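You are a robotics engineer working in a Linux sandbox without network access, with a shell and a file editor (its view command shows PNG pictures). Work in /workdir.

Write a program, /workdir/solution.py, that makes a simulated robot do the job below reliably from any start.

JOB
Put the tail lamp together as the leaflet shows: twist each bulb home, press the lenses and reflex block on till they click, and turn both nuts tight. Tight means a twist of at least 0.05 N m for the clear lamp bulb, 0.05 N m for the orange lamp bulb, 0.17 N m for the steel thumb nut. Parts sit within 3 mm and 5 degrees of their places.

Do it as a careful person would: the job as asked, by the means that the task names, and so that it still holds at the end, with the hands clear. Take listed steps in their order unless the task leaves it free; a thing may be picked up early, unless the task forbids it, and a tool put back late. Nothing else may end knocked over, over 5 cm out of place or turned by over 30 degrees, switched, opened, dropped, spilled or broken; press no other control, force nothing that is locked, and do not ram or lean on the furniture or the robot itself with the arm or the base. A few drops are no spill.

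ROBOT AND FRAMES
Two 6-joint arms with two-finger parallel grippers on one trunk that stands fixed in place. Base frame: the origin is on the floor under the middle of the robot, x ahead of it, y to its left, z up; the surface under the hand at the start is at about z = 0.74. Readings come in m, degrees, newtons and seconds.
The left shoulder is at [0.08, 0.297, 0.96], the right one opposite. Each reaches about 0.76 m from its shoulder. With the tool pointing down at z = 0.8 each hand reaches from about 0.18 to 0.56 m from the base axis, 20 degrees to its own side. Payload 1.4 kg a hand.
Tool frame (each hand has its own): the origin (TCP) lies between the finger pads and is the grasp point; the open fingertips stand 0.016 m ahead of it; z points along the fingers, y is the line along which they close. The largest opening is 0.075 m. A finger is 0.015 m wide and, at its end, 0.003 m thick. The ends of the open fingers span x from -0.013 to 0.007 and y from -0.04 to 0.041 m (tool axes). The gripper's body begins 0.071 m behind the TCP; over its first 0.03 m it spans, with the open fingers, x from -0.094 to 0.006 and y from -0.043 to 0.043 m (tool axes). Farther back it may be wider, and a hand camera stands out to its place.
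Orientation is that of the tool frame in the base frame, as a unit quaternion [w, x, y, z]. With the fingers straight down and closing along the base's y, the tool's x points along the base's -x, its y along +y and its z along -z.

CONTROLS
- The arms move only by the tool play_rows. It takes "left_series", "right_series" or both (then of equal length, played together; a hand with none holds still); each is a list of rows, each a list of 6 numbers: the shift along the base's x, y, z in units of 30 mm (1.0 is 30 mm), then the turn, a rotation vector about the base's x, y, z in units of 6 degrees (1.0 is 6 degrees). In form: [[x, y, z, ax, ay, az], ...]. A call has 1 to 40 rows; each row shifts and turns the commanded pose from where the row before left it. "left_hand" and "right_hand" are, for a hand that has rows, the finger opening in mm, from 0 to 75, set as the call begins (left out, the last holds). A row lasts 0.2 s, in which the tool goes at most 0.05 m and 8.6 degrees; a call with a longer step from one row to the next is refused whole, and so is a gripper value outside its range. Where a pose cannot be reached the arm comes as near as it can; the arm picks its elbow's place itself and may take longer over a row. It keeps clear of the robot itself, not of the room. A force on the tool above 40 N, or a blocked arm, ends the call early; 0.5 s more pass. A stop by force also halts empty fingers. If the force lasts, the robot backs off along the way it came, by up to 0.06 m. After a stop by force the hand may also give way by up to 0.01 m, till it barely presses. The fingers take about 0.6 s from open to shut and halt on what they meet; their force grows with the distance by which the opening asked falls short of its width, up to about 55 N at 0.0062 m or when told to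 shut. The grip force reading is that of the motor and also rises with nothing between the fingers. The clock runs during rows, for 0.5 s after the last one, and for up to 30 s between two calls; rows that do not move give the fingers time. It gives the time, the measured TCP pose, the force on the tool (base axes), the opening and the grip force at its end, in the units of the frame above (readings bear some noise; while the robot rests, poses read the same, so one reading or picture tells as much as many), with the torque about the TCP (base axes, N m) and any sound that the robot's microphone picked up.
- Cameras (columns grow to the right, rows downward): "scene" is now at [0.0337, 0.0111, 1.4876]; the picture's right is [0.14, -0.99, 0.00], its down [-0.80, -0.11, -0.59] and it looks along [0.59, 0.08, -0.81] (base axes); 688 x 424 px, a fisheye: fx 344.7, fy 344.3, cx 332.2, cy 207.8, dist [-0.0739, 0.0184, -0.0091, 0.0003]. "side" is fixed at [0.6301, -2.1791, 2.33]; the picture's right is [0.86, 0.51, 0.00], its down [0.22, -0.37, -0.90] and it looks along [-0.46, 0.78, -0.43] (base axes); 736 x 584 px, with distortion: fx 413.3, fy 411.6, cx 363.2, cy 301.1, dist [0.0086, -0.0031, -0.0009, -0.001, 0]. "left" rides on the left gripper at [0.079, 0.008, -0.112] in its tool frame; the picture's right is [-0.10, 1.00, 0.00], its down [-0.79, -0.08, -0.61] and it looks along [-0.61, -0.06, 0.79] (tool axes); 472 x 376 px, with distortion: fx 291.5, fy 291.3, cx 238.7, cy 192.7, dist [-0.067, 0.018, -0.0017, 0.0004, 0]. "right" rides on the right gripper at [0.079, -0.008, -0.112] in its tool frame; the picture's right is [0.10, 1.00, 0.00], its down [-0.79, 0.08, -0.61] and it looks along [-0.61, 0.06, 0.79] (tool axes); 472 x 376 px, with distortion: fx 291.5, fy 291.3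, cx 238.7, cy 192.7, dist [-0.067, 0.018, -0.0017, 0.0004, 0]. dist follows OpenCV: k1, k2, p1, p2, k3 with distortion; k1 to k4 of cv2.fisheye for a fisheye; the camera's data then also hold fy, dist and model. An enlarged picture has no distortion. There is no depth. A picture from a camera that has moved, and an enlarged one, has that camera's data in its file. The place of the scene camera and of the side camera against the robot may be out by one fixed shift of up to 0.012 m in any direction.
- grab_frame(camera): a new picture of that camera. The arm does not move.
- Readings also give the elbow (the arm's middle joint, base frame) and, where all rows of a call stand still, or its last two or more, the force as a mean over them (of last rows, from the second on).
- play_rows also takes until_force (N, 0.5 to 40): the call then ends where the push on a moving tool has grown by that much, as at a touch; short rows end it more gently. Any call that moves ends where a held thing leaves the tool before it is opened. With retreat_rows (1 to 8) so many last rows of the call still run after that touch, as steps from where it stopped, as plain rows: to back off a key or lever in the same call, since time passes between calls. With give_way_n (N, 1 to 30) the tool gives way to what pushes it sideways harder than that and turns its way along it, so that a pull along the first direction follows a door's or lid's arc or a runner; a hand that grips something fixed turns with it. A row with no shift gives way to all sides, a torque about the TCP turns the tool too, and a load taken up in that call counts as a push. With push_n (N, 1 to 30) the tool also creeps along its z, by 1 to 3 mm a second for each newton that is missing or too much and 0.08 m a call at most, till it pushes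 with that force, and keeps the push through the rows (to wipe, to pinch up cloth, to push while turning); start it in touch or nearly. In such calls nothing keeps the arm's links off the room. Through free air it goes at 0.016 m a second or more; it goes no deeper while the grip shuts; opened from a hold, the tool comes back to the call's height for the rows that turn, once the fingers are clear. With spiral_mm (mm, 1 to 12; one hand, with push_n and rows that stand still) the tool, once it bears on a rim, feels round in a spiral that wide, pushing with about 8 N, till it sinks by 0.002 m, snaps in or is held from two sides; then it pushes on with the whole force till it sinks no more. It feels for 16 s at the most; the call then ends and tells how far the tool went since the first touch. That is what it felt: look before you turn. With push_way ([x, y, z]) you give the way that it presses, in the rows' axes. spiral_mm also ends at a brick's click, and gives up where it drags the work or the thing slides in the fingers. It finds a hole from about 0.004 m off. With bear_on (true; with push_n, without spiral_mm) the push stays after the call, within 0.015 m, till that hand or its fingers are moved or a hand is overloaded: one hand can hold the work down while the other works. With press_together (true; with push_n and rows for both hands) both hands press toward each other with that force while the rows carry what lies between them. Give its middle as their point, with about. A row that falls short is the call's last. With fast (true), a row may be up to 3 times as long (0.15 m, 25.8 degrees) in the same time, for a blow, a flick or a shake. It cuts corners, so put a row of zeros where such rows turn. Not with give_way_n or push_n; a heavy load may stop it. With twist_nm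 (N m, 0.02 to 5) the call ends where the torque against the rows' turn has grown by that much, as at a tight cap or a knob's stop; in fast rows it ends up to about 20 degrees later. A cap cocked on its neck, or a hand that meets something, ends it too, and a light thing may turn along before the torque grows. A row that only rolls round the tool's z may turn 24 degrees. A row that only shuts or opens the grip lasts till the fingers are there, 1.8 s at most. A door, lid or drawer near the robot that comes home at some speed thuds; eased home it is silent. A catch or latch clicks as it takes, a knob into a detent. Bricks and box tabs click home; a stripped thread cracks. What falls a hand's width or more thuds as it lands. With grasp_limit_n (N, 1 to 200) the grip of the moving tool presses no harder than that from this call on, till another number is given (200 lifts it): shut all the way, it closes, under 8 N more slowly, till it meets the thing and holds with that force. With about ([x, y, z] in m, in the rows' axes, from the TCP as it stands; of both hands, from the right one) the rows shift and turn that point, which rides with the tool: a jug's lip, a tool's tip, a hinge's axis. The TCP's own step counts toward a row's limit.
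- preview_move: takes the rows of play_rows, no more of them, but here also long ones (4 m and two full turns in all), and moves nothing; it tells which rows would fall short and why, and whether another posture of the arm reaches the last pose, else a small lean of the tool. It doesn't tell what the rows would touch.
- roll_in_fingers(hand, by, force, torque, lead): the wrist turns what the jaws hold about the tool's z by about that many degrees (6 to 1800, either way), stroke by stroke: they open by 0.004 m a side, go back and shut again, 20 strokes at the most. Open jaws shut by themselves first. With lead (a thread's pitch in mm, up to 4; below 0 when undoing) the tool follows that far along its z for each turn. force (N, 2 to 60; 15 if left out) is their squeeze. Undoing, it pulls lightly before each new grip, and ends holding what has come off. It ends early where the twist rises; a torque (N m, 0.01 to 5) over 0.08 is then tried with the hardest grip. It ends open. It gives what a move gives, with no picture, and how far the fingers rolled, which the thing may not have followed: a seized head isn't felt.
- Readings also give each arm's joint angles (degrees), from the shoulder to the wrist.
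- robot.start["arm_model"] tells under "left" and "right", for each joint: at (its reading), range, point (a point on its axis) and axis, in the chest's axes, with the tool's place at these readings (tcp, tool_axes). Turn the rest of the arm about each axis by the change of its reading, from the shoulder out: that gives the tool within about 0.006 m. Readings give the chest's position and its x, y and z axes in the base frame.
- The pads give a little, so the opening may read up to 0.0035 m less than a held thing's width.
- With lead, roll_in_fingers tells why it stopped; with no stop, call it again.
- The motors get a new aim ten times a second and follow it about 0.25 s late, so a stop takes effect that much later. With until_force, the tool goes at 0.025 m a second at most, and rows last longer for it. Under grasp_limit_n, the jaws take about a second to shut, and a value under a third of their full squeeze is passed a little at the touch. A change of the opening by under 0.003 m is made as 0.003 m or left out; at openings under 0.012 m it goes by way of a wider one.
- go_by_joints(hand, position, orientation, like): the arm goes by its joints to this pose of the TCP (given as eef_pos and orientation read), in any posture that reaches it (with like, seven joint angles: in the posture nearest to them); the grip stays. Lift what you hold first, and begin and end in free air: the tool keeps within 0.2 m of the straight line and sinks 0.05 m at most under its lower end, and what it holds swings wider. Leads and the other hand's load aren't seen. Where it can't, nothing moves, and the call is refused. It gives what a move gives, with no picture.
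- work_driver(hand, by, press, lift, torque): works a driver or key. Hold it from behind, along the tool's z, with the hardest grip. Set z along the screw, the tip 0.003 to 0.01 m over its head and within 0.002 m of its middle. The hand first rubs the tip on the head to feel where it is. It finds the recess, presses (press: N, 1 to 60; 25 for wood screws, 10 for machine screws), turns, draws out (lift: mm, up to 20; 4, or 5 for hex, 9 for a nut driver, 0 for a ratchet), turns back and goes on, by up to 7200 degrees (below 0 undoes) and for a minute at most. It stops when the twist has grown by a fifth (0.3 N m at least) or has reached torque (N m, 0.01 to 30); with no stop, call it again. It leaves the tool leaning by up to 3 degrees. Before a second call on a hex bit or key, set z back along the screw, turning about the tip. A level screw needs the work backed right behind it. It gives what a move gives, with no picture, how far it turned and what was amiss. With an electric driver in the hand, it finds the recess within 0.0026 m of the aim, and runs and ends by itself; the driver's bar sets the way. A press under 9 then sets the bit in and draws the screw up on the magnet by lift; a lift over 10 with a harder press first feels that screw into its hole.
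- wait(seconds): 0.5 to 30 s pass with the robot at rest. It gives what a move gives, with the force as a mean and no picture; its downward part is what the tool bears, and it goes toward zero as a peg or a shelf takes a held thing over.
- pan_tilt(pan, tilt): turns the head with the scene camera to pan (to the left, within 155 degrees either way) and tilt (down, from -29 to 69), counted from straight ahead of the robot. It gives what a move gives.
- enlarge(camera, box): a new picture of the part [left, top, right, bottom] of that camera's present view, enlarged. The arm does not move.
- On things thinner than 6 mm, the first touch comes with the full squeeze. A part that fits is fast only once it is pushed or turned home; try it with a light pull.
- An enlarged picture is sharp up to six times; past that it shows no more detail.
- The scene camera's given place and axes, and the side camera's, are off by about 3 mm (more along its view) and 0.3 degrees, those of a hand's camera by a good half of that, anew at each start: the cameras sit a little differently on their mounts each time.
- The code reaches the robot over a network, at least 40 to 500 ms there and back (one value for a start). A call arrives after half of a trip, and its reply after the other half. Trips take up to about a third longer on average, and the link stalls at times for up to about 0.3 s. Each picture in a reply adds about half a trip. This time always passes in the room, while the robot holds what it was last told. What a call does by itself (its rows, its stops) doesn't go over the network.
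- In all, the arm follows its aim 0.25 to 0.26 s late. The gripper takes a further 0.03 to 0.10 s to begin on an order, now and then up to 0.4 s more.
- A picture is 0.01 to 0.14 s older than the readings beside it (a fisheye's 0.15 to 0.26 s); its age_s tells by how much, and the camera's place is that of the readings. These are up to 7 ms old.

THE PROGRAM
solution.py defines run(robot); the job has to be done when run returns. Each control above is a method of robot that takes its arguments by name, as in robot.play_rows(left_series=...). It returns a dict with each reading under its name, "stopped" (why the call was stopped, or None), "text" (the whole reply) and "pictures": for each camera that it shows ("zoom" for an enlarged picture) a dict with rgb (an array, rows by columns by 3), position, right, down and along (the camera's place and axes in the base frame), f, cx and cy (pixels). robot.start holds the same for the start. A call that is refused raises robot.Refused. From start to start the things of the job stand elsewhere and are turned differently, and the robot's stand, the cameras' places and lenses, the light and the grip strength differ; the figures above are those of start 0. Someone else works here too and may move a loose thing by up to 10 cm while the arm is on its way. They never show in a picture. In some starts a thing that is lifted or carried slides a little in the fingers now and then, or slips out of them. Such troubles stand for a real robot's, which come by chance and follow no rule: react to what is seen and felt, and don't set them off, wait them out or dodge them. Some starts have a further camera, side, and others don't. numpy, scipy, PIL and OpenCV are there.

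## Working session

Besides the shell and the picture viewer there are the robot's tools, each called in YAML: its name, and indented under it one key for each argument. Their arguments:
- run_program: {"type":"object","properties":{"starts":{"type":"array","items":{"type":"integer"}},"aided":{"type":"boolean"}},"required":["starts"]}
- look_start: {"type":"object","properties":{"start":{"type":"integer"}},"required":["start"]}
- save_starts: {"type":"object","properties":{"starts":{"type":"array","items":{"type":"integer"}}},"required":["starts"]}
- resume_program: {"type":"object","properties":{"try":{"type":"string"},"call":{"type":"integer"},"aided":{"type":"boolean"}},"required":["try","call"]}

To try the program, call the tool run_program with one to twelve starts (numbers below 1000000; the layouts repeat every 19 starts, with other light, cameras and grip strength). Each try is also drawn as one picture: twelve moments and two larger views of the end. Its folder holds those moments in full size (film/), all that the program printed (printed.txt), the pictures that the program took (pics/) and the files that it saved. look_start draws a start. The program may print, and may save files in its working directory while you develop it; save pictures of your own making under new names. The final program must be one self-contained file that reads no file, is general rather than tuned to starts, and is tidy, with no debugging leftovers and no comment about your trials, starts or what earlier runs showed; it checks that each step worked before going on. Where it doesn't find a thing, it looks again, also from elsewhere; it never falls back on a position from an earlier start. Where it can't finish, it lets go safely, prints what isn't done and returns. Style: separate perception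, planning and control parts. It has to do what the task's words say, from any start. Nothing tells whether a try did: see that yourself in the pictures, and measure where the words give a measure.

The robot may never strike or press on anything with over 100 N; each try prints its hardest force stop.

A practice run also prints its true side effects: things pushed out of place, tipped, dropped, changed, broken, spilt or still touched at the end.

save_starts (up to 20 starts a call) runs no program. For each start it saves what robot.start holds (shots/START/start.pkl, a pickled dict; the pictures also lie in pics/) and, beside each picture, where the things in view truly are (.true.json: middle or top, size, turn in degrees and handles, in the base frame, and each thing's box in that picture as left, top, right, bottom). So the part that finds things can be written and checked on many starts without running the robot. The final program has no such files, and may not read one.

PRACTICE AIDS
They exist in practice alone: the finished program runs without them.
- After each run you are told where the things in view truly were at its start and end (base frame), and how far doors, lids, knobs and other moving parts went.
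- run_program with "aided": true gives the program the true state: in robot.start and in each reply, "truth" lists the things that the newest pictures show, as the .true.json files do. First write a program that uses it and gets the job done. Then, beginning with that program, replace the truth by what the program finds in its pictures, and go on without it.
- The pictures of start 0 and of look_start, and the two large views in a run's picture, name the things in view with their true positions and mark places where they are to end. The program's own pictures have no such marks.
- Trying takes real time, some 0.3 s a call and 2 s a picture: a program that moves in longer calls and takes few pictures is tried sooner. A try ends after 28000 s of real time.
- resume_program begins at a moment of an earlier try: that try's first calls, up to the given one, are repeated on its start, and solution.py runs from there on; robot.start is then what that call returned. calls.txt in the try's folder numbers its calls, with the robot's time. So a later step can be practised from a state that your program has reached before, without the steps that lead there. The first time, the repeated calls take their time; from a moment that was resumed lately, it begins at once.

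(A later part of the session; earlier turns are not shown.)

View /workdir/view/a.png

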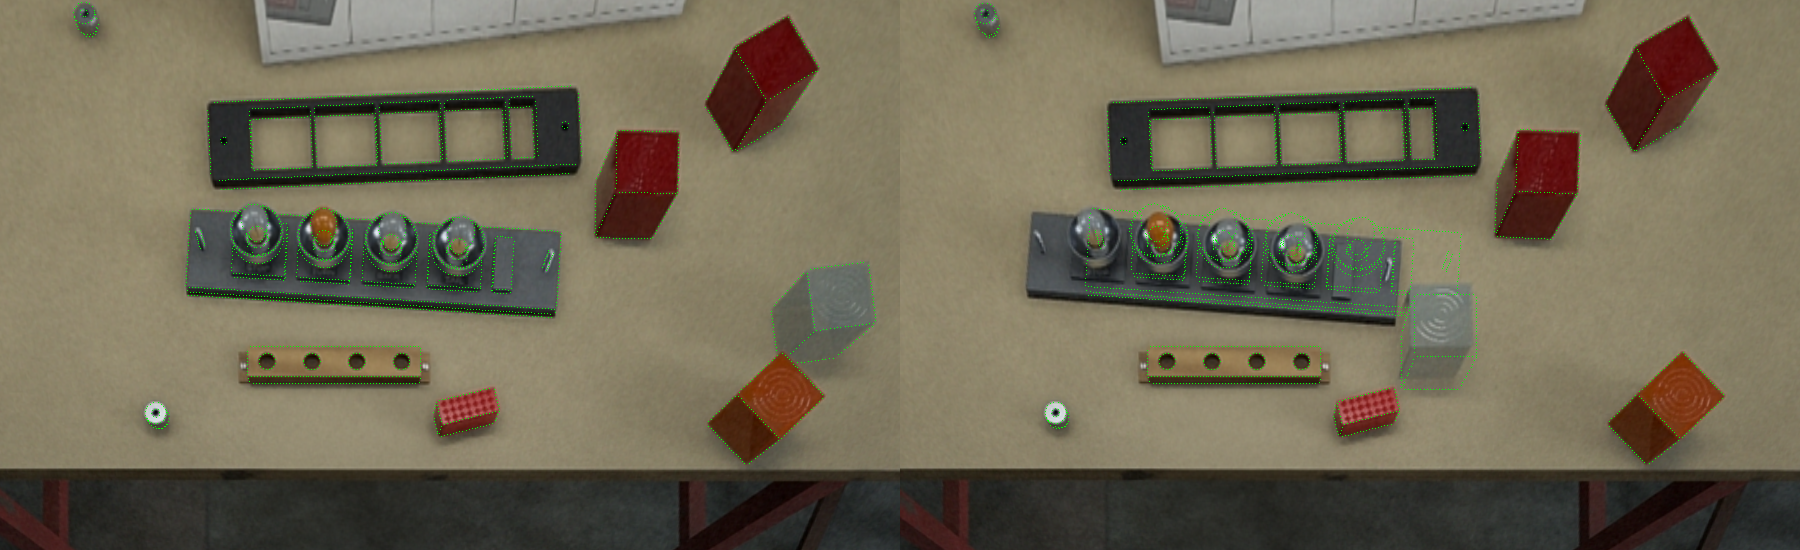

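```bash
cd /workdir && wc -l src/*.py && cat src/i_eyes.py
```

```text
   163 src/a_geometry.py
   210 src/b_shapes.py
   161 src/c_parts.py
   216 src/d_vision.py
   266 src/e_survey.py
   219 src/f_bench.py
   415 src/g_plan.py
   248 src/h_arm.py
   270 src/i_eyes.py
   296 src/j_skills.py
   190 src/k_job.py
  2654 total
# =============================================================================
# Control: looking
# =============================================================================

FEW_POINTS = 20             # a thing with fewer edge points in sight counts as hidden
UNLIKELY_MISS = 11 * MM     # a calibrated hand is seldom as far from where it is taken to be


def camera_frame(picture):
    left, _, right = np.linalg.svd(np.stack([picture["right"], picture["down"], picture["along"]], axis=1))
    return pose(picture["position"], left @ right)


def search(bench, finder, least=SURE):
    """Adds to the bench those missing things that a finder finds, and gives them."""
    found = []
    for kind, colour in bench.missing():
        seats = bench.free_holes() if kind == "bulb" else []
        if thing := finder.find(kind, colour, [bench.place_of(seat) for seat in seats], least):
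            for things in (bench.things, finder.known, found):
                things.append(thing)
    return found


def question(thing):
    """Has a thing looked for again, unless that has been done before."""
    if not thing.questioned:
        thing.questioned = True
        raise Mishap(f"the {thing.kind} may have been moved")


class Camera:
    """Takes pictures without distortion."""

    def __init__(self, link, name):
        picture = link.readings["pictures"][name]
        self.link, self.name, self.frame = link, name, camera_frame(picture)
        self.size = np.array(picture["rgb"].shape[1::-1])
        self.focal, self.centre = picture["f"], np.array([picture["cx"], picture["cy"]])
        self.fisheye, self.bulge = picture.get("model") == "fisheye", picture.get("dist", [0.0])[0]

    def view(self, frame, point=None, width=None):
        """The whole picture, or a part of it, so many pixels wide, around a point."""
        corner, size = np.zeros(2), self.size
        if point is not None:
            local = carry(inverse(frame), point)
            slope = np.hypot(*local[:2]) / local[2]
            slope = np.arctan(slope) if self.fisheye else slope
            pixel = self.centre + self.focal * slope * (1 + self.bulge * slope ** 2) * unit(local[:2])
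            size = np.minimum(width * (np.ones(2) if self.fisheye else self.size / self.size[0]), self.size)
            corner = np.clip(pixel - size / 2, 0, self.size - size)
        box = np.r_[corner, corner + size].astype(int).tolist()
        return View(self.link.call("enlarge", camera=self.name, box=box)["pictures"]["zoom"], frame)


class Overseer:
    """Keeps track of the things on the table with the scene camera. The arms have to be out of its way."""

    RANGE = np.array([(0.12, -0.85), (1.0, 0.75)])
    COARSE = (300, [(0.52, 0.3), (0.52, -0.3)])
    FINE = (190, [(0.74, 0.54), (0.7, 0.17), (0.7, -0.17), (0.74, -0.54),
                  (0.38, 0.46), (0.38, 0.14), (0.38, -0.14), (0.38, -0.46)])
    GAZES = ((0, 60), (25, 50), (-25, 50))

    def __init__(self, link, bench):
        self.link, self.bench, self.camera = link, bench, Camera(link, "scene")
        self.gazes = 0

    def view(self, point, width):
        return self.camera.view(self.camera.frame, point, width)

    def _views(self, width, spots):
        return [self.view((x, y, TABLE), width) for x, y in spots]

    def _finder(self, views):
        chart, bench = Chart(views, *self.RANGE), self.bench
        if not bench.plate:
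            bench.table = chart.table_outline()
            if bench.table is None:
                raise Mishap("the table is not to be seen")
            bench.leaflet = chart.leaflet_outline(bench.table)
        return Finder(chart, bench.table, bench.leaflet, bench.things)

    def look_anew(self):
        """Turns the head another way, finds out how high the camera truly is, and takes stock."""
        pan, tilt = self.GAZES[self.gazes % len(self.GAZES)]
        self.gazes += 1
        self.link.call("pan_tilt", pan=pan, tilt=tilt)
        self.link.call("wait", seconds=0.5)
        self.camera.frame = camera_frame(self.link.call("grab_frame", camera="scene")["pictures"]["scene"])
        views = self._views(*self.FINE)
        finder = self._finder(views)
        if not self.bench.things:
            search(self.bench, finder)
        if self.bench.things:
            eye = Leeway(self.bench.things, finder.chart.eye, spread(10 * MM, 0.3 * DEG))
            slides = [sliding(group, 4 * MM, 1 * DEG) for group in self.bench.groups]
            align(finder.chart, self.bench.things, [], [eye, *slides])
            self.camera.frame = inverse(eye.motion) @ self.camera.frame
            for slide in slides:
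                slide.apply()
        for view in views:
            view.frame = self.camera.frame
        self._verify(self._finder(views))
        search(self.bench, self._finder(views))

    def take_stock(self):
        """Makes sure of the known things' places, and looks for those that are missing."""
        if self.bench.missing() or self._doubtful(self._finder(self._views(*self.COARSE))):
            finder = self._finder(self._views(*self.FINE))
            self._verify(finder)
            search(self.bench, finder)
        self.bench.hazards.clear()

    def _doubtful(self, finder):
        doubtful = [group[0] for group in self.bench.groups if finder.confirm(group) < SURE]
        for thing in self.bench.things:
            thing.doubt = thing.doubt if thing in doubtful else 1 * MM
        return doubtful

    def _verify(self, finder):
        for thing in self._doubtful(finder):
            if thing is self.bench.plate:
                self._follow_lamp(finder)
            elif thing in self.bench.parts and not thing.scouted and not self._behind_lamp(thing):
                self.bench.forget(thing)
        finder.known = list(self.bench.things)

    def _behind_lamp(self, thing):
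        hidden = [part.hides(self.camera.frame[:3, 3], thing.corners, 0) for part in self.bench.lamp]
        return np.any(hidden, axis=0).mean() > 0.2

    def _follow_lamp(self, finder):
        finder.known = self.bench.loose
        plate = finder.find("plate", "grey", least=0) or self.bench.plate
        moved = [thing.at(plate.frame @ inverse(self.bench.plate.frame) @ thing.frame) for thing in self.bench.lamp]
        if finder.confirm(moved) > SURE:
            for thing, there in zip(self.bench.lamp, moved):
                thing.frame = there.frame


class HandEye:
    """Finds out with a hand's camera where the hand is among the things, and how it holds a part."""

    def __init__(self, link, bench, arm):
        self.bench, self.arm, self.camera = bench, arm, Camera(link, arm.side)
        self.mount = inverse(arm.read) @ self.camera.frame

    def view(self, point=None, width=None):
        return self.camera.view(self.arm.tool @ self.mount, point, width)

    def learn_mount(self):
        """Corrects the camera's place on the hand by the wide open fingers; tells whether they showed well."""
        view, tool = self.view(), self.arm.tool
        fingers = Thing("hand", OPEN_FINGERS, tool)
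        leeway = Leeway([fingers], view.eye, spread(2 * MM, 0.2 * DEG))
        support = align(view, [fingers], [], [leeway]).support()
        if support > 0.7:
            self.mount = inverse(tool) @ inverse(leeway.motion) @ view.frame
        return support > 0.85

    def look_for_missing(self):
        """Searches the stretch of table that lies before this camera."""
        bench, view = self.bench, self.view()
        chart = Chart([view], view.eye[:2] - 0.42, view.eye[:2] + 0.42)
        finder = Finder(chart, bench.table, bench.leaflet, bench.things + self.arm.screens())
        for thing in search(bench, finder, SURE_NEAR):
            thing.doubt, thing.scouted = 6 * MM, True

    def _fit(self, view, focus, freedom, doubt, stray):
        """Fits all that may show, with the hand's pose in some doubt and the focus astray by about so much."""
        arm = self.arm
        groups = sorted((group for group in self.bench.groups
                         if arm.held not in group and (focus in group or any(map(view.may_show, group)))),
                        key=lambda group: focus not in group)
        things = [thing for group in groups for thing in group]
        doubts = [max(group[0].doubt, stray * (focus in group)) for group in groups]
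        leeways = [sliding(group, max(shift, 1 * MM), 1.5 * shift / group[0].shape.radius)
                   for group, shift in zip(groups, doubts)]
        if freedom is not None:
            leeways.insert(0, Leeway([focus], focus.position, freedom))
        leeways.insert(0, Leeway(things, arm.tool[:3, 3], doubt))
        screens = arm.screens() + ([replace(arm.held, frame=arm.tool @ arm.grip, swell=2 * MM)] if arm.held else [])
        return align(view, things, screens, leeways, searches=2), leeways

    def _covered(self, view):
        """Whether a known thing stands right before the camera."""
        ahead = carry(view.frame, np.array([EZ * 45 * MM]))
        return any(thing.hides(view.eye, ahead, 2 * MM)[0] for thing in self.bench.things if thing is not self.arm.held)

    def locate(self, focus, freedom=None):
        """Brings the hand's pose and the things' places into agreement with a picture.

        The focus has to show, unless the camera is covered; then the last picture's findings hold.
        freedom is a covariance by which the focus may lie otherwise than its group."""
        arm, view, sought, tries = self.arm, self.view(), self.bench.whole(focus), []
        doubt = arm.calibration.doubt(arm.read)
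        for scale, shift, stray in ((2, 1.2, 0), (6, 3, 0), (1, 0.3, 0), (2, 1.2, 5), (16, 7, 7)):
            fit, leeways = self._fit(view, focus, freedom, scale * doubt + spread(shift * MM, 0.1 * shift * DEG),
                                     stray * MM)
            shown = fit.support(sought if fit.sought(sought) > FEW_POINTS else None)
            merit = fit.support() + 0.3 * shown - 0.004 * (shift + stray)
            tries.append((merit, min(fit.support(), shown), fit, leeways))
            if min(fit.support(), shown + 0.1) > 0.75:
                break
        _, support, fit, (eye, *leeways) = max(tries, key=lambda found: found[0])
        if support < 0.45:
            if self._covered(view):
                return fit
            if focus in self.bench.parts:
                self.bench.forget(focus)
            raise Mishap(f"the {focus.kind} does not show where it should be")
        seen = inverse(eye.motion) @ arm.tool
        if focus in self.bench.parts and np.linalg.norm(difference(seen, arm.tool)[0]) > UNLIKELY_MISS:
            question(focus)
        information = np.linalg.inv(np.linalg.inv(fit.information / 6 + np.eye(6)) + spread(0.3 * MM, 0.2 * DEG))
        arm.calibration.learn(arm.read, seen, information)
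        for leeway in reversed(leeways):
            leeway.apply()
        return fit

    def check_surroundings(self, focus=None):
        """Locates the focus, if any, and makes sure that no loose part in view has been moved."""
        fit = self.locate(focus) if focus else self._fit(self.view(), None, None, spread(4 * MM, 0.5 * DEG), 0)[0]
        whole = self.bench.whole(focus)
        if focus and fit.sought(whole) > FEW_POINTS and fit.support(whole) < 0.65:
            question(focus)
        for part in self.bench.parts:
            if not part.questioned and fit.sought([part]) > 1.5 * FEW_POINTS and fit.support([part]) < 0.2:
                part.questioned = True
                self.bench.hazards.append(part.middle)
                raise Mishap(f"a {part.kind} nearby may have been moved")

    def check_lie(self, thing):
        """Makes sure from close by that a part on the table lies on the side that it was taken to lie on."""
        view, screens = self.view(thing.middle, 130), self.arm.screens()
        screens += [other for other in self.bench.things if other is not thing]
        scores = {}
        for rotation in [thing.frame[:3, :3]] + [rotation for lie in LIES[thing.kind] for rotation in turns_of(*lie)]:
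            other = thing.at(resting(thing.shape, rotation, thing.middle))
            leeway = Leeway([other], other.middle, spread(3 * MM, [0, 0, 6 * DEG]))
            scores[other] = align(view, [other], screens, [leeway]).support() + 0.03 * (not scores)
            leeway.apply()
        best = max(scores, key=scores.get)
        if scores[best] > 0.6 and angle_between(best.frame[:3, 2], thing.frame[:3, 2]) > 20 * DEG:
            thing.frame, thing.doubt = settled(best), 3 * MM
            raise Mishap(f"the {thing.kind} lies otherwise than it seemed to")

    def inspect(self):
        """Measures how the held part sits in the fingers."""
        arm, tool = self.arm, self.arm.tool
        part = arm.held.at(tool @ arm.grip)
        view, tries = self.view(part.middle, 80 + 5 * part.shape.radius / MM), []
        screens = arm.screens() + [thing for thing in self.bench.fitted if thing.kind in ("lens", "block")]
        play = 2.0 if SYMMETRY[part.kind] > 4 else 0.5
        for scale, slid, distrust in ((0.4, 0, 0.0), (1, 0, 0.05), (3, 0, 0.12), (7, 0, 0.2),
                                      (2, 0.2, 0.16), (2, 0.4, 0.18)):
            guess = part.at(shifted(part.frame, -EZ * slid * np.ptp(part.corners[:, 2])))
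            leeway = Leeway([guess], carry(tool, PAD), spread(np.array([2, 0.7, 2]) * scale * MM,
                                                              np.array([play, 4, play]) * scale * DEG, tool[:3, :3]))
            fit = align(view, [guess], screens, [leeway])
            if not tries and fit.sought() < 2 * FEW_POINTS:
                return
            tries.append((fit.support() - distrust, leeway.motion @ guess.frame))
            if tries[-1][0] > 0.76:
                break
        support, frame = max(tries, key=lambda found: found[0])
        if support < 0.42:
            raise Mishap(f"the {part.kind} does not sit in the fingers as it should")
        arm.grip = inverse(tool) @ frame
```

```bash
cd /workdir && cat src/e_survey.py && cat dev/rp.py
```

```text
# =============================================================================
# Perception: finding things on the table
# =============================================================================

# Kind and colour of all there is to find, the plainest first.
INVENTORY = ([("plate", "grey"), ("rim", "grey"), ("lens", "red"), ("lens", "red"), ("lens", "orange"),
              ("block", "red"), ("lens", "clear")] + [("reflector", "grey")] * 4
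             + [("rack", "wood"), ("bulb", "orange")] + [("bulb", "clear")] * 3 + [("nut", "grey")] * 2)

# How each kind can lie, the usual way first: its tilt about its y axis, and the headings to try, in degrees.
LIES = {"plate": [(0, range(0, 360, 3))], "rim": [(0, range(0, 360, 3))], "rack": [(0, range(0, 180, 4))],
        "lens": [(0, range(0, 90, 6))], "block": [(0, range(0, 180, 8))],
        "reflector": [(0, [0])], "bulb": [(BULB_TILT, range(0, 360, 12))],
        "nut": [(0, [0]), (90, range(0, 360, 20)), (180, [0])]}

SURE = 0.52         # the score from which on a thing counts as seen
SURE_NEAR = 0.77    # the same from close by, where shadows and specks have edges, too
FRINGE = 42         # pixels along the edges of table and leaflet, where any corner looks like a toppled nut


def turns_of(tilt, headings):
    return [turn(EZ * angle * DEG) @ turn(EY * tilt * DEG) for angle in headings]


def settled(thing):
    """The pose in which a part comes to rest on the table if it is let go of as it is."""
    rotation, slant = thing.frame[:3, :3], angle_between(thing.frame[:3, 2], EZ)
    fall = min((tilt * DEG - slant for tilt, _ in LIES[thing.kind]), key=abs)
    return resting(thing.shape, turn(unit(np.cross(EZ, rotation[:, 2])) * fall) @ rotation, thing.middle)


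def ramp(values, low, high):
    return np.clip((values - low) / (high - low), 0, 1)


def disc(radius):
    return cv2.getStructuringElement(cv2.MORPH_ELLIPSE, (2 * int(radius) + 1,) * 2)


def table_colour(colours):
    """The commonest bright and warm colour. Colours are logarithms: of red by green, green, and blue by green."""
    red, light, blue = colours.T
    weights = np.exp(light) * ramp(red - blue, -0.3, 0.5)
    counts, reds, blues = np.histogram2d(red, blue, np.arange(-1, 1, 0.01), weights=weights)
    column, row = cv2.minMaxLoc(cv2.GaussianBlur(counts, (0, 0), 1.5))[3]
    distance = np.hypot(red - reds[row:row + 2].mean(), blue - blues[column:column + 2].mean())
    return np.median(colours[distance < distance.min() + 0.04], axis=0)


class Chart(View):
    """Pictures from one eye, joined into a view straight down on which a pixel is a millimetre of table."""

    DIRECTIONS = 8

    def __init__(self, views, low, high):
        eye, axes = views[0].eye, np.array([-EY, -EX, -EZ]).T
        size = tuple(np.round(np.subtract(high, low) / MM).astype(int)[::-1])
        focal, centre = (eye[2] - TABLE) / MM, ((high - eye[:2]) / MM)[::-1]
        total = np.zeros((*size[::-1], 4), np.float32)
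        for view in views:
            to_chart, to_view = (np.array([[f, 0, c[0]], [0, f, c[1]], [0, 0, 1]])
                                 for f, c in ((focal, centre), (view.focal, view.centre)))
            weight = np.outer(*(ramp(np.minimum(np.arange(n), np.arange(n)[::-1]), 0, 40) for n in view.size[::-1]))
            weight = weight * (view.focal / focal) ** 4
            total += cv2.warpPerspective(np.dstack([view.rgb * weight[..., None], weight]).astype(np.float32),
                                         to_chart @ axes.T @ view.frame[:3, :3] @ np.linalg.inv(to_view), size)
        super().__init__({"rgb": total[..., :3] / (total[..., 3:] + 1e-12), "f": focal, "cx": centre[0],
                          "cy": centre[1]}, pose(eye, axes))
        self.tints = self._tints()

    def _tints(self):
        """How well each pixel has each colour, judged against the table's own."""
        logs = np.log(cv2.GaussianBlur(self.rgb, (0, 0), 1.2) + 6)
        colours = logs - logs[..., 1:2] * np.float32([1, 0, 1])
        red, light, blue = np.moveaxis(colours - table_colour(colours[::5, ::5].reshape(-1, 3)), -1, 0)
        grey = ramp(blue - red, 0.05, 0.14) * (red < 0.03) * (light > -2.6)
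        return {"table": (np.abs(red) < 0.05) & (np.abs(blue) < 0.07) & (light > -0.9), "grey": grey,
                "clear": grey * ramp(light, -0.8, -0.5), "pale": grey * (light > -0.25),
                "red": ramp(red, 0.2, 0.4) * (blue > -0.22 * red),
                "orange": ramp(red, 0.2, 0.33) * (blue < -0.22 * red),
                "brass": ramp(-blue, 0.15, 0.4) * ramp(red + 0.3 * blue, 0.1, 0.0) * ramp(red, 0.4, 0.3),
                "wood": ramp(red - blue, 0.08, 0.18) * ramp(red - blue, 0.9, 0.6) * (blue < -0.03)}

    def on_table(self, pixels, height=0.0):
        """The places at some height over the table that these pixels show."""
        scale = (self.eye[2] - TABLE - height) / self.focal
        return self.eye[:2] + (self.centre - pixels)[..., ::-1] * scale

    def silhouette(self, things):
        mask = np.zeros(self.size[::-1], np.uint8)
        for thing in things:
            for solid in thing.shape.solids:
                corners = np.minimum(carry(thing.frame, solid.corners), [np.inf, np.inf, self.eye[2] - 10 * MM])
                pixels = self.project(corners)[0]
                cv2.fillConvexPoly(mask, cv2.convexHull(pixels.clip(-9999, 9999).round().astype(np.int32)), 1)
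        return mask

    def region(self, outline):
        """Mask of an outline on the table."""
        pixels = self.project(np.column_stack([outline, np.full(len(outline), TABLE)]))[0]
        return cv2.fillPoly(np.zeros(self.size[::-1], np.uint8), [pixels.round().astype(np.int32)], 1)

    def _largest_outline(self, mask):
        outlines = cv2.findContours(mask, cv2.RETR_EXTERNAL, cv2.CHAIN_APPROX_SIMPLE)[0]
        return self.on_table(cv2.convexHull(max(outlines, key=cv2.contourArea))[:, 0]) if outlines else None

    def table_outline(self):
        return self._largest_outline(cv2.morphologyEx(self.tints["table"].astype(np.uint8), cv2.MORPH_OPEN, disc(4)))

    def leaflet_outline(self, table):
        """The part of the table that the leaflet covers: a pale patch wider than any part."""
        pale = self.region(table) & (self.tints["pale"] > 0.5)
        pale = cv2.morphologyEx(cv2.morphologyEx(pale, cv2.MORPH_CLOSE, disc(3)), cv2.MORPH_OPEN, disc(4))
        covered = self.region(table) & ~cv2.morphologyEx(self.tints["table"].astype(np.uint8), cv2.MORPH_OPEN, disc(3))
        core = cv2.distanceTransform(covered, cv2.DIST_L2, 3) > 55
        near = cv2.distanceTransform((~(core & (pale > 0))).astype(np.uint8), cv2.DIST_L2, 3) < 85
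        return self._largest_outline(pale & near)

    def edges(self):
        """For each direction of the normal, how sure an edge is at or next to each pixel."""
        mixed = self.smooth @ OPPONENTS.T
        level = cv2.blur(mixed[..., 0], (15, 15)) + 30
        across, down = (cv2.Sobel(mixed, cv2.CV_32F, *order, scale=1 / 8) for order in ((1, 0), (0, 1)))
        xx, xy, yy = (np.einsum("ijk,ijk->ij", a, b) for a, b in ((across, across), (across, down), (down, down)))
        strength = np.hypot(xx - yy, 2 * xy) + 1e-9
        sure = strength / (strength + (1.5 * PLAIN_EDGE * level) ** 2)
        angles = np.arange(self.DIRECTIONS, dtype=np.float32) * 2 * np.pi / self.DIRECTIONS
        layers = (sure * ramp(((xx - yy) * np.cos(a) + 2 * xy * np.sin(a)) / strength, 0.4, 0.85) for a in angles)
        return [cv2.GaussianBlur(cv2.dilate(layer, disc(1)), (0, 0), 1.0) for layer in layers]


class Finder:
    """Looks for things in a chart, on the table and outside of what the known things cover."""

    BORDER = 300

    def __init__(self, chart, table, leaflet, known):
        self.chart, self.known = chart, list(known)
        self.area = chart.region(table) > (0 if leaflet is None else cv2.dilate(chart.region(leaflet), disc(3)))

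    def edges(self):
        return [np.pad(layer, self.BORDER) for layer in self.chart.edges]

    def inland(self):
        """The area without its fringe."""
        area = np.pad(self.area | self.chart.silhouette([CHEST]), 1)
        return cv2.distanceTransform(area, cv2.DIST_L2, 3)[1:-1, 1:-1] > FRINGE

    def _pixels(self, points):
        """Rows and columns in which the chart shows some points."""
        return tuple(np.clip(np.round(self.chart.project(points)[0]).astype(int), 0, self.chart.size - 1).T[::-1])

    def find(self, kind, colour, hints=(), least=SURE):
        """The likeliest such thing, or None if it is less sure than the least; hints are further poses to try."""
        thing = Thing(kind, SHAPES[kind], np.eye(4), colour=colour)
        free = self.area & (cv2.dilate(self.chart.silhouette(self.known), disc(2)) == 0)
        tints = {name: np.pad(self.chart.tints[name] * free, self.BORDER) for name in {colour, "brass"}}
        for lie in LIES[kind]:
            guesses = [self._match(thing.at(frame), tints, reach)
                       for frame, reach in self._proposals(thing, turns_of(*lie), self.chart.tints[colour] * free)]
            frames = [frame for _, frame in sorted(guesses, key=lambda guess: -guess[0])
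                      if lie is LIES[kind][0] or self.inland[self._pixels(thing.at(frame).middle)]]
            scores = {other: self.confirm([other]) for other in map(thing.at, [*frames[:5], *hints])}
            if max(scores.values(), default=0) > least:
                return max(scores, key=scores.get)
        return None

    def _proposals(self, thing, turns, tint):
        """Poses near the blobs of the right colour and size, and how many pixels to search around each."""
        small = cv2.resize(tint.astype(np.float32), None, fx=0.25, fy=0.25, interpolation=cv2.INTER_AREA)
        length, width = np.ptp(thing.shape.corners, axis=0)[:2] / MM / 4
        height = carry(resting(thing.shape, turns[0]), thing.shape.middle)[2] - TABLE
        if length > 3 * width:
            peaks = [(*self._peaks(small, self._stencil(thing.shape, rotation), 1)[0], rotation) for rotation in turns]
            peaks = sorted(peaks, key=lambda peak: -peak[0])[:10]
        else:
            stencil = np.pad(disc(np.sqrt(length * width) / 2), 4)
            peaks = [(*peak, rotation) for peak in self._peaks(small, stencil, 5) for rotation in turns]
        return [(resting(thing.shape, rotation, self.chart.on_table(pixel * 4 + 1.5, height)), int(14 + height / MM))
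                for score, pixel, rotation in peaks if score > 0.12]

    @staticmethod
    def _stencil(shape, rotation):
        half = int(shape.radius / MM / 4) + 4
        stencil = np.zeros((2 * half + 1,) * 2, np.uint8)
        for solid in shape.solids:
            pixels = half - ((solid.corners - shape.middle) @ rotation.T)[:, 1::-1] / MM / 4
            cv2.fillConvexPoly(stencil, cv2.convexHull(pixels.round().astype(np.int32)), 1)
        return stencil

    @staticmethod
    def _peaks(tint, stencil, count):
        """Where a colour best fills a stencil and leaves its surroundings free."""
        around = cv2.dilate(stencil, disc(4)) - cv2.dilate(stencil, disc(1))
        scores = cv2.filter2D(tint, -1, stencil / stencil.sum() - 0.8 * around / around.sum(),
                              borderType=cv2.BORDER_CONSTANT)
        peaks = []
        for _ in range(count):
            _, score, _, pixel = cv2.minMaxLoc(scores)
            peaks.append((score, np.array(pixel)))
            cv2.circle(scores, pixel, len(stencil) // 2 - 1, -1, -1)
        return peaks

    @staticmethod
    def _colour_spots(thing):
        """Points within a thing, by the colour that they should have."""
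        spots = {}
        brass_shows = thing.kind == "bulb" and (thing.colour == "clear" or thing.frame[2, 2] < 0.5)
        for index, solid in enumerate(thing.shape.solids):
            corners = solid.corners[::len(solid.corners) // 12 + 1]
            points = np.vstack([solid.middle + share * (corners - solid.middle) for share in (0.4, 0.8)])
            name = "brass" if brass_shows and index == 0 else thing.colour
            spots[name] = np.vstack([*spots.get(name, []), carry(thing.frame, points)])
        return spots

    def _gather(self, layers, pixels, weights, reach):
        """The weighted mean of these layers at these pixels, for each common shift within reach."""
        total = np.zeros((2 * reach + 1,) * 2, np.float32)
        corners = (np.round(pixels).astype(int) + self.BORDER - reach).clip(0, self.chart.size + self.BORDER)
        for layer, (u, v), weight in zip(layers, corners.tolist(), weights):
            total += layer[v:v + 2 * reach + 1, u:u + 2 * reach + 1] * weight
        return total / max(sum(weights), 1)

    def _match(self, thing, tints, reach):
        """The best score of a thing shifted within reach, and its pose there."""
        outline = Outline(self.chart, [thing], spacing=max(thing.shape.radius / MM / 12, 4))
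        ways = np.round(np.arctan2(*outline.normals.T[::-1]) / np.pi * Chart.DIRECTIONS).astype(int)
        score = self._gather([self.edges[way % Chart.DIRECTIONS] for way in ways],
                             self.chart.project(outline.points)[0], outline.weights.tolist(), reach)
        spots = self._colour_spots(thing)
        for name, points in spots.items():
            score += 0.4 / len(spots) * self._gather(itertools.repeat(tints[name]), self.chart.project(points)[0],
                                                     [1] * len(points), reach)
        _, best, _, step = cv2.minMaxLoc(score)
        place = self.chart.on_table(self.chart.project(thing.middle)[0] + step - reach, thing.middle[2] - TABLE)
        return best, shifted(thing.frame, np.r_[place - thing.middle[:2], 0])

    def confirm(self, group):
        """Fits a group of things closely, and tells how sure it is that they are there."""
        first = group[0]
        ray = np.r_[unit(first.middle - self.chart.eye), 0, 0, 0]
        nearer = Leeway(group, first.middle, np.outer(ray, ray) * (10 * MM) ** 2)
        doubt = max(first.doubt, 2 * MM)
        slide = sliding(group, doubt, 2 * doubt / first.shape.radius)
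        screens = [thing for thing in [CHEST, *self.known] if thing not in group]
        fit = align(self.chart, group, screens, [slide, nearer])
        if fit.support() > SURE:
            slide.apply()
        plainly_there = len(group) > 1 or (first in self.known and fit.support() > 0.85)
        return fit.support() * (1 if plainly_there else min(self.colour_share(first) / 0.45, 1))

    def colour_share(self, thing):
        """How much of a thing has the right colour and is neither behind nor over another known thing."""
        others = [other for other in self.known if other is not thing and (other.kind, thing.kind) != ("rack", "bulb")]
        shares = []
        for name, points in self._colour_spots(thing).items():
            pixels = self._pixels(points)
            free, below = self.area[pixels], points * [1, 1, 0] + EZ * (TABLE + 2 * MM)
            for other in others:
                free &= ~(other.hides(self.chart.eye, points, 0) | other.hides(thing.middle + EZ, below, 0))
            in_view = max(np.mean(~CHEST.hides(self.chart.eye, points, 0)), 0.4)
            shares.append(np.mean(self.chart.tints[name][pixels] * free) / in_view)
        return min(shares)
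exec(open('/workdir/dev/lib.py').read())
import types
_shapes={('S',k):v for k,v in SHAPES.items()}; _shapes.update({('F',k):v for k,v in FINGERS.items()}); _shapes.update({('O',0):OPEN_FINGERS,('P',0):PALM})
class _U(pickle.Unpickler):
    def persistent_load(s,k): return None if k[0]=='R' else _shapes[k]
    def find_class(s,m,n): return globals()[n] if m=='sol' else super().find_class(m,n)
def rdir(r): return glob.glob('/workdir/runs/%s'%r.replace(':','_start'))[0]
def state(r,n,tag='eye'): return _U(open('%s/st/%04d_%s.pkl'%(rdir(r),n,tag),'rb')).load()
def picture(r,n):
    f=index(r)[n]; p=json.load(open(f)); p['rgb']=cv2.imread(f[:-4]+'png')[...,::-1]; return p
@functools.cache
def index(r):
    ns=[int(l.split()[0]) for l in open(rdir(r)+'/calls.txt') if l.split()[-1]=='enlarge']; fs=sorted(glob.glob(rdir(r)+'/pics/*_zoom.json'),key=lambda f:int(os.path.basename(f).split('_')[0]))
    return dict(zip(ns[::-1],fs[::-1]))
def eye_at(r,n):
    """fitter, eye, args of the picture taken in call n"""
    f,e,a,k=state(r,n-1); p=picture(r,n); e.camera.view=lambda frame,*a,**k: View(p,frame); return f,e,a,k
def show(f,e,k=1.5):
    A=e.arm; v=e.view(); held=[A.held.at(A.tool@A.grip)] if A.held else []
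    im=overlay(v,[t for t in f.bench.things if t is not A.held],A.screens()+held,k)
    return overlay(v,held,A.screens(),k,(0,0,255),im) if held else im
def kind_of(r,n):
    return next(l.split()[2] for l in open(rdir(r)+'/log.txt') if l[:4].strip()==str(n) and l.split()[2] in('locate','inspect'))
def scene_at(r,n):
    """fitter whose overseer replays the pictures after call n"""
    f=state(r,n,'scene'); ks=iter(sorted(k for k in index(r) if k>n)); f.overseer.camera.view=lambda frame,*a,**k: View(picture(r,next(ks)),frame); return f
```

```bash
cd /workdir && cat src/k_job.py && W=150 dev/lg 065:900066 425 470 '.'
```

```text
# =============================================================================
# The job
# =============================================================================

PATIENCE = 30       # attempts in a row that make no further part fast, before giving up
# For parts that are twisted: the opening between strokes, the stroke wanted, and the most that they may need.
TWISTS = {"bulb": (34 * MM, 110 * DEG, 300 * DEG), "nut": (30 * MM, 200 * DEG, 4000 * DEG)}

CLICK_FORCES, NUDGE_FORCES = (15, 22, 28, 34), (10,)
NUDGE_SPOTS = {"reflector": (24, 0), "rim": (165, 20)}      # for parts that only lie in their seats


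class Fitter:
    """Works through the leaflet's steps."""

    def __init__(self, robot):
        self.link, self.bench = Link(robot), Bench()
        self.overseer = Overseer(self.link, self.bench)
        self.hands = [Hand(self.link, self.bench, side) for side in SIDES]
        self.arms = [hand.arm for hand in self.hands]
        self.uncalibrated, self.troubled = list(self.hands), []
        self.planner = Planner(self.bench, self.arms)
        self.fetches = 0        # moves begun since one last came off

    def undone(self):
        return [seat for seat in self.bench.seats if not seat.fast]

    def work(self):
        fewest, idle = len(self.undone()), 0
        while self.undone() and idle < PATIENCE:
            self.attempt(self.advance)
            if self.link.has_heard("pop"):      # a catch has let go, and it could be any of them
                for seat in self.bench.seats:
                    seat.fast &= not seat.clicked and seat.kind != "nut"
            idle = 0 if len(self.undone()) < fewest else idle + 1
            fewest = min(fewest, len(self.undone()))

    def leave(self):
        """Lets go of everything and takes the hands clear."""
        for hand in self.troubled:
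            self.attempt(hand.withdraw)
        for hand in self.hands:
            self.attempt(hand.park)

    def attempt(self, action):
        try:
            action()
        except Mishap as mishap:
            print(f"Mishap: {mishap}.")
            self.troubled = [hand for hand in self.hands if not hand.parked]

    def advance(self):
        """Does the next thing that there is to do."""
        step = next(step for step in self.bench.steps if self.undone()[0] in step)
        filled = [seat for seat in step if seat.thing and not seat.fast]
        if self.troubled:
            self.recover()
        elif not self.bench.plate:
            self.park()
            self.overseer.look_anew()
            if not self.bench.plate:
                raise Mishap("the back plate is not to be seen")
        elif self.uncalibrated:
            self.hand_of(self.uncalibrated[-1].arm).calibrate()
            self.uncalibrated.pop()
        elif filled and filled[0].failures > 1:
            self.reseat(filled[0])
        elif filled:
            self.fasten(filled[0])
        else:
            self.fetch([seat for seat in step if not seat.thing])

    def recover(self):
        """Takes a hand away from where something went amiss, and sees how things stand."""
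        self.troubled.pop().withdraw()
        if self.bench.plate and not self.troubled:
            self.take_stock()

    def take_stock(self):
        self.park()
        self.overseer.take_stock()

    def park(self):
        for hand in self.hands:
            hand.park()

    def hand_of(self, arm):
        """The hand of an arm, with the other one out of its way."""
        hand, other = sorted(self.hands, key=lambda hand: hand.arm is not arm)
        other.park()
        return hand

    def fetch(self, seats):
        """Makes one move towards filling one of these seats."""
        self.fetches += 1
        if self.fetches % 4 == 0:
            self.seek(seats[0].kind)
        self.take_stock()
        move = self.planner.prepare() or self.planner.next_move(seats)
        if move is None:
            self.overseer.look_anew()
            raise Mishap(f"no part for the {seats[0].name} is in sight and in reach")
        if isinstance(move, Drag):
            self.hand_of(move.arm).drag(move)
        else:
            self.make_hop(move)
        self.fetches = 0

    def seek(self, kind):
        """Looks for the loose parts of a kind afresh, with the hands' cameras."""
        for part in self.bench.parts:
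            if part.kind == kind:
                self.bench.forget(part)
        for arm in self.arms:
            self.hand_of(arm).scout(kind)

    def make_hop(self, hop):
        hand = self.hand_of(hop.arm)
        self.planner.shunned.append(hop.thing.frame @ hop.take)
        hand.pick(hop)
        self.planner.shunned[-1] = hop.place @ hop.leave
        if hop.seat is None:
            hand.put_down([hop.place])
        else:
            hand.insert(hop.seat)
        if hop.seat in self.bench.seats:
            hop.seat.thing = hop.thing
            hand.check_seated(hop.seat, hop.seat.levels.rest)
            hop.seat.fast = hop.seat.kind in NUDGE_SPOTS
        self.planner.shunned.pop()

    def reseat(self, seat):
        """Takes a part that will not go home and seats it anew; if it cannot be taken, it is sought elsewhere."""
        seat.failures += 1
        if hop := seat.failures < 5 and self.planner.route(seat.thing, seats=[seat]):
            self.make_hop(hop)
        else:
            self.bench.forget(seat.thing)

    def fasten(self, seat):
        if seat.kind in TWISTS:
            self.twist_home(seat)
        elif seat.kind in NUDGE_SPOTS:
            self.nudge_home(seat)
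        else:
            self.press_home(seat)
        seat.fast, seat.failures = True, 0

    def twist_home(self, seat):
        opening, wanted, most = TWISTS[seat.kind]
        stroke = plan_stroke(self.bench, self.arms, seat, opening, wanted)
        if stroke is None:
            raise Mishap(f"there is no room to turn the {seat.name}")
        hand = self.hand_of(stroke.arm)
        if not hand.twist(seat, stroke, most):
            seat.failures += 1
            raise Mishap(f"the {seat.name} does not get tight")
        hand.check_seated(seat, seat.levels.home)

    def press(self, seat, spot, forces):
        """Presses on a spot of a seated part's top; gives the hand that did it."""
        thing = seat.thing
        point = carry(thing.frame, np.r_[np.multiply(spot, MM), thing.shape.corners[:, 2].max()])
        plan = plan_press(self.bench, self.arms, thing, point)
        if plan is None:
            raise Mishap(f"there is no room to press the {seat.name}")
        hand = self.hand_of(plan[0])
        seat.clicked |= hand.press(plan[1], forces)
        return hand

    def press_home(self, seat):
        self.press(seat, (0, 0), CLICK_FORCES)
        if not seat.clicked:
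            seat.failures += 1
            raise Mishap(f"the {seat.name} does not click")
        seat.thing.frame = self.bench.place_of(seat, seat.levels.home)

    def nudge_home(self, seat):
        for side in (-1, 1):
            hand = self.press(seat, np.multiply(NUDGE_SPOTS[seat.kind], side), NUDGE_FORCES)
        seat.failures += 1
        hand.check_seated(seat, seat.levels.home)


def run(robot):
    fitter = Fitter(robot)
    fitter.work()
    fitter.leave()
    undone = ", ".join(seat.name for seat in fitter.undone())
    print(f"Not done: {undone}." if undone else "The tail lamp is put together.")
425 !! stopped in row 12 (right hand): the torque grew by the amount asked; t []
427 stroke (True, 77) lag 2.0 op 23.7 [0.24, -0.1, 0.43]
429 CHECK_SEATED right BACK bulb
430 locate r bulb x1 sup 0.88/0.82 n75 [0.1 0.2 -1.1] [-0.3 0.1 0.] slide [-0.5 0.1 0.6 0.] T[16. -0.2 42.] tilt 0 est[15.9 -0.5 42.5] 
433 take_stock calls 2 missing [] head [30.7 0.9 1475.7] real 837 cpu 106
433 PICK right clear lens [467.2 -452.8 768.9] lean 25 > 25 BACK lens cost 5.5 q [-23.9 37.9 102.8 18.6 12.5 -29.]
435 locate r lens x1 sup 0.94/0.96 n143 [-1.1 0.8 -0.] [0.2 0.2 0.] slide [0. 0. 0. -0.8] 
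437 locate r lens x1 sup 0.94/0.96 n154 [-0.1 0.5 0.1] [0. -0. 0.] slide [-0.1 -0.1 0. -0.1] 
439 locate r lens x1 sup 0.94/0.94 n156 [0.1 0.5 -0.3] [-0.1 0.1 -0.] slide [-0. -0.1 0. -0.] 
439 close_in -> [0.3 0.8 26.] [-0. -0.4 0.3]
441 locate r lens x1 sup 0.88/0.81 n166 [0.2 -0.4 0.1] [-0.1 -0. -0.] slide [0.2 0.3 0. -0.] 
441 close_in -> [-0.3 -1.1 0.8] [-0.2 -0.4 0.2]
444 inspect lens x1 sup 0.89 [-0.1 0.3 0.] [-0.1 -1. 0.2] op 57.3 T[431. -45.5 50.] tilt 1 est[432.1 -39.8 50.7] 
444 INSERT right BACK lens
445 MISHAP something is in the right hand's way
446 PUT_DOWN right
464 take_stock calls 10 missing [] head [30.7 0.9 1475.7] real 888 cpu 111
466 take_stock calls 2 missing [] head [30.7 0.9 1475.7] real 891 cpu 111
466 PICK right clear lens [449.8 -175.5 768.9] lean 25 > 25 BACK lens cost 6.1 q [11.7 39.1 99.4 37.1 24.7 -77.1]
468 locate r lens x5 sup 0.74/0.85 n136 [-0.5 -1.3 0.9] [0. -0.1 -0.3] slide [0.1 -0.3 0. 0.7] 
470 locate r lens x5 sup 0.72/0.91 n150 [0.5 -0.2 0.6] [-0. -0.1 0.] slide [-0. -1.6 0. 0.3] 
470 close_in -> [-0.1 1.3 26.] [0.1 0.2 -0.1]
```

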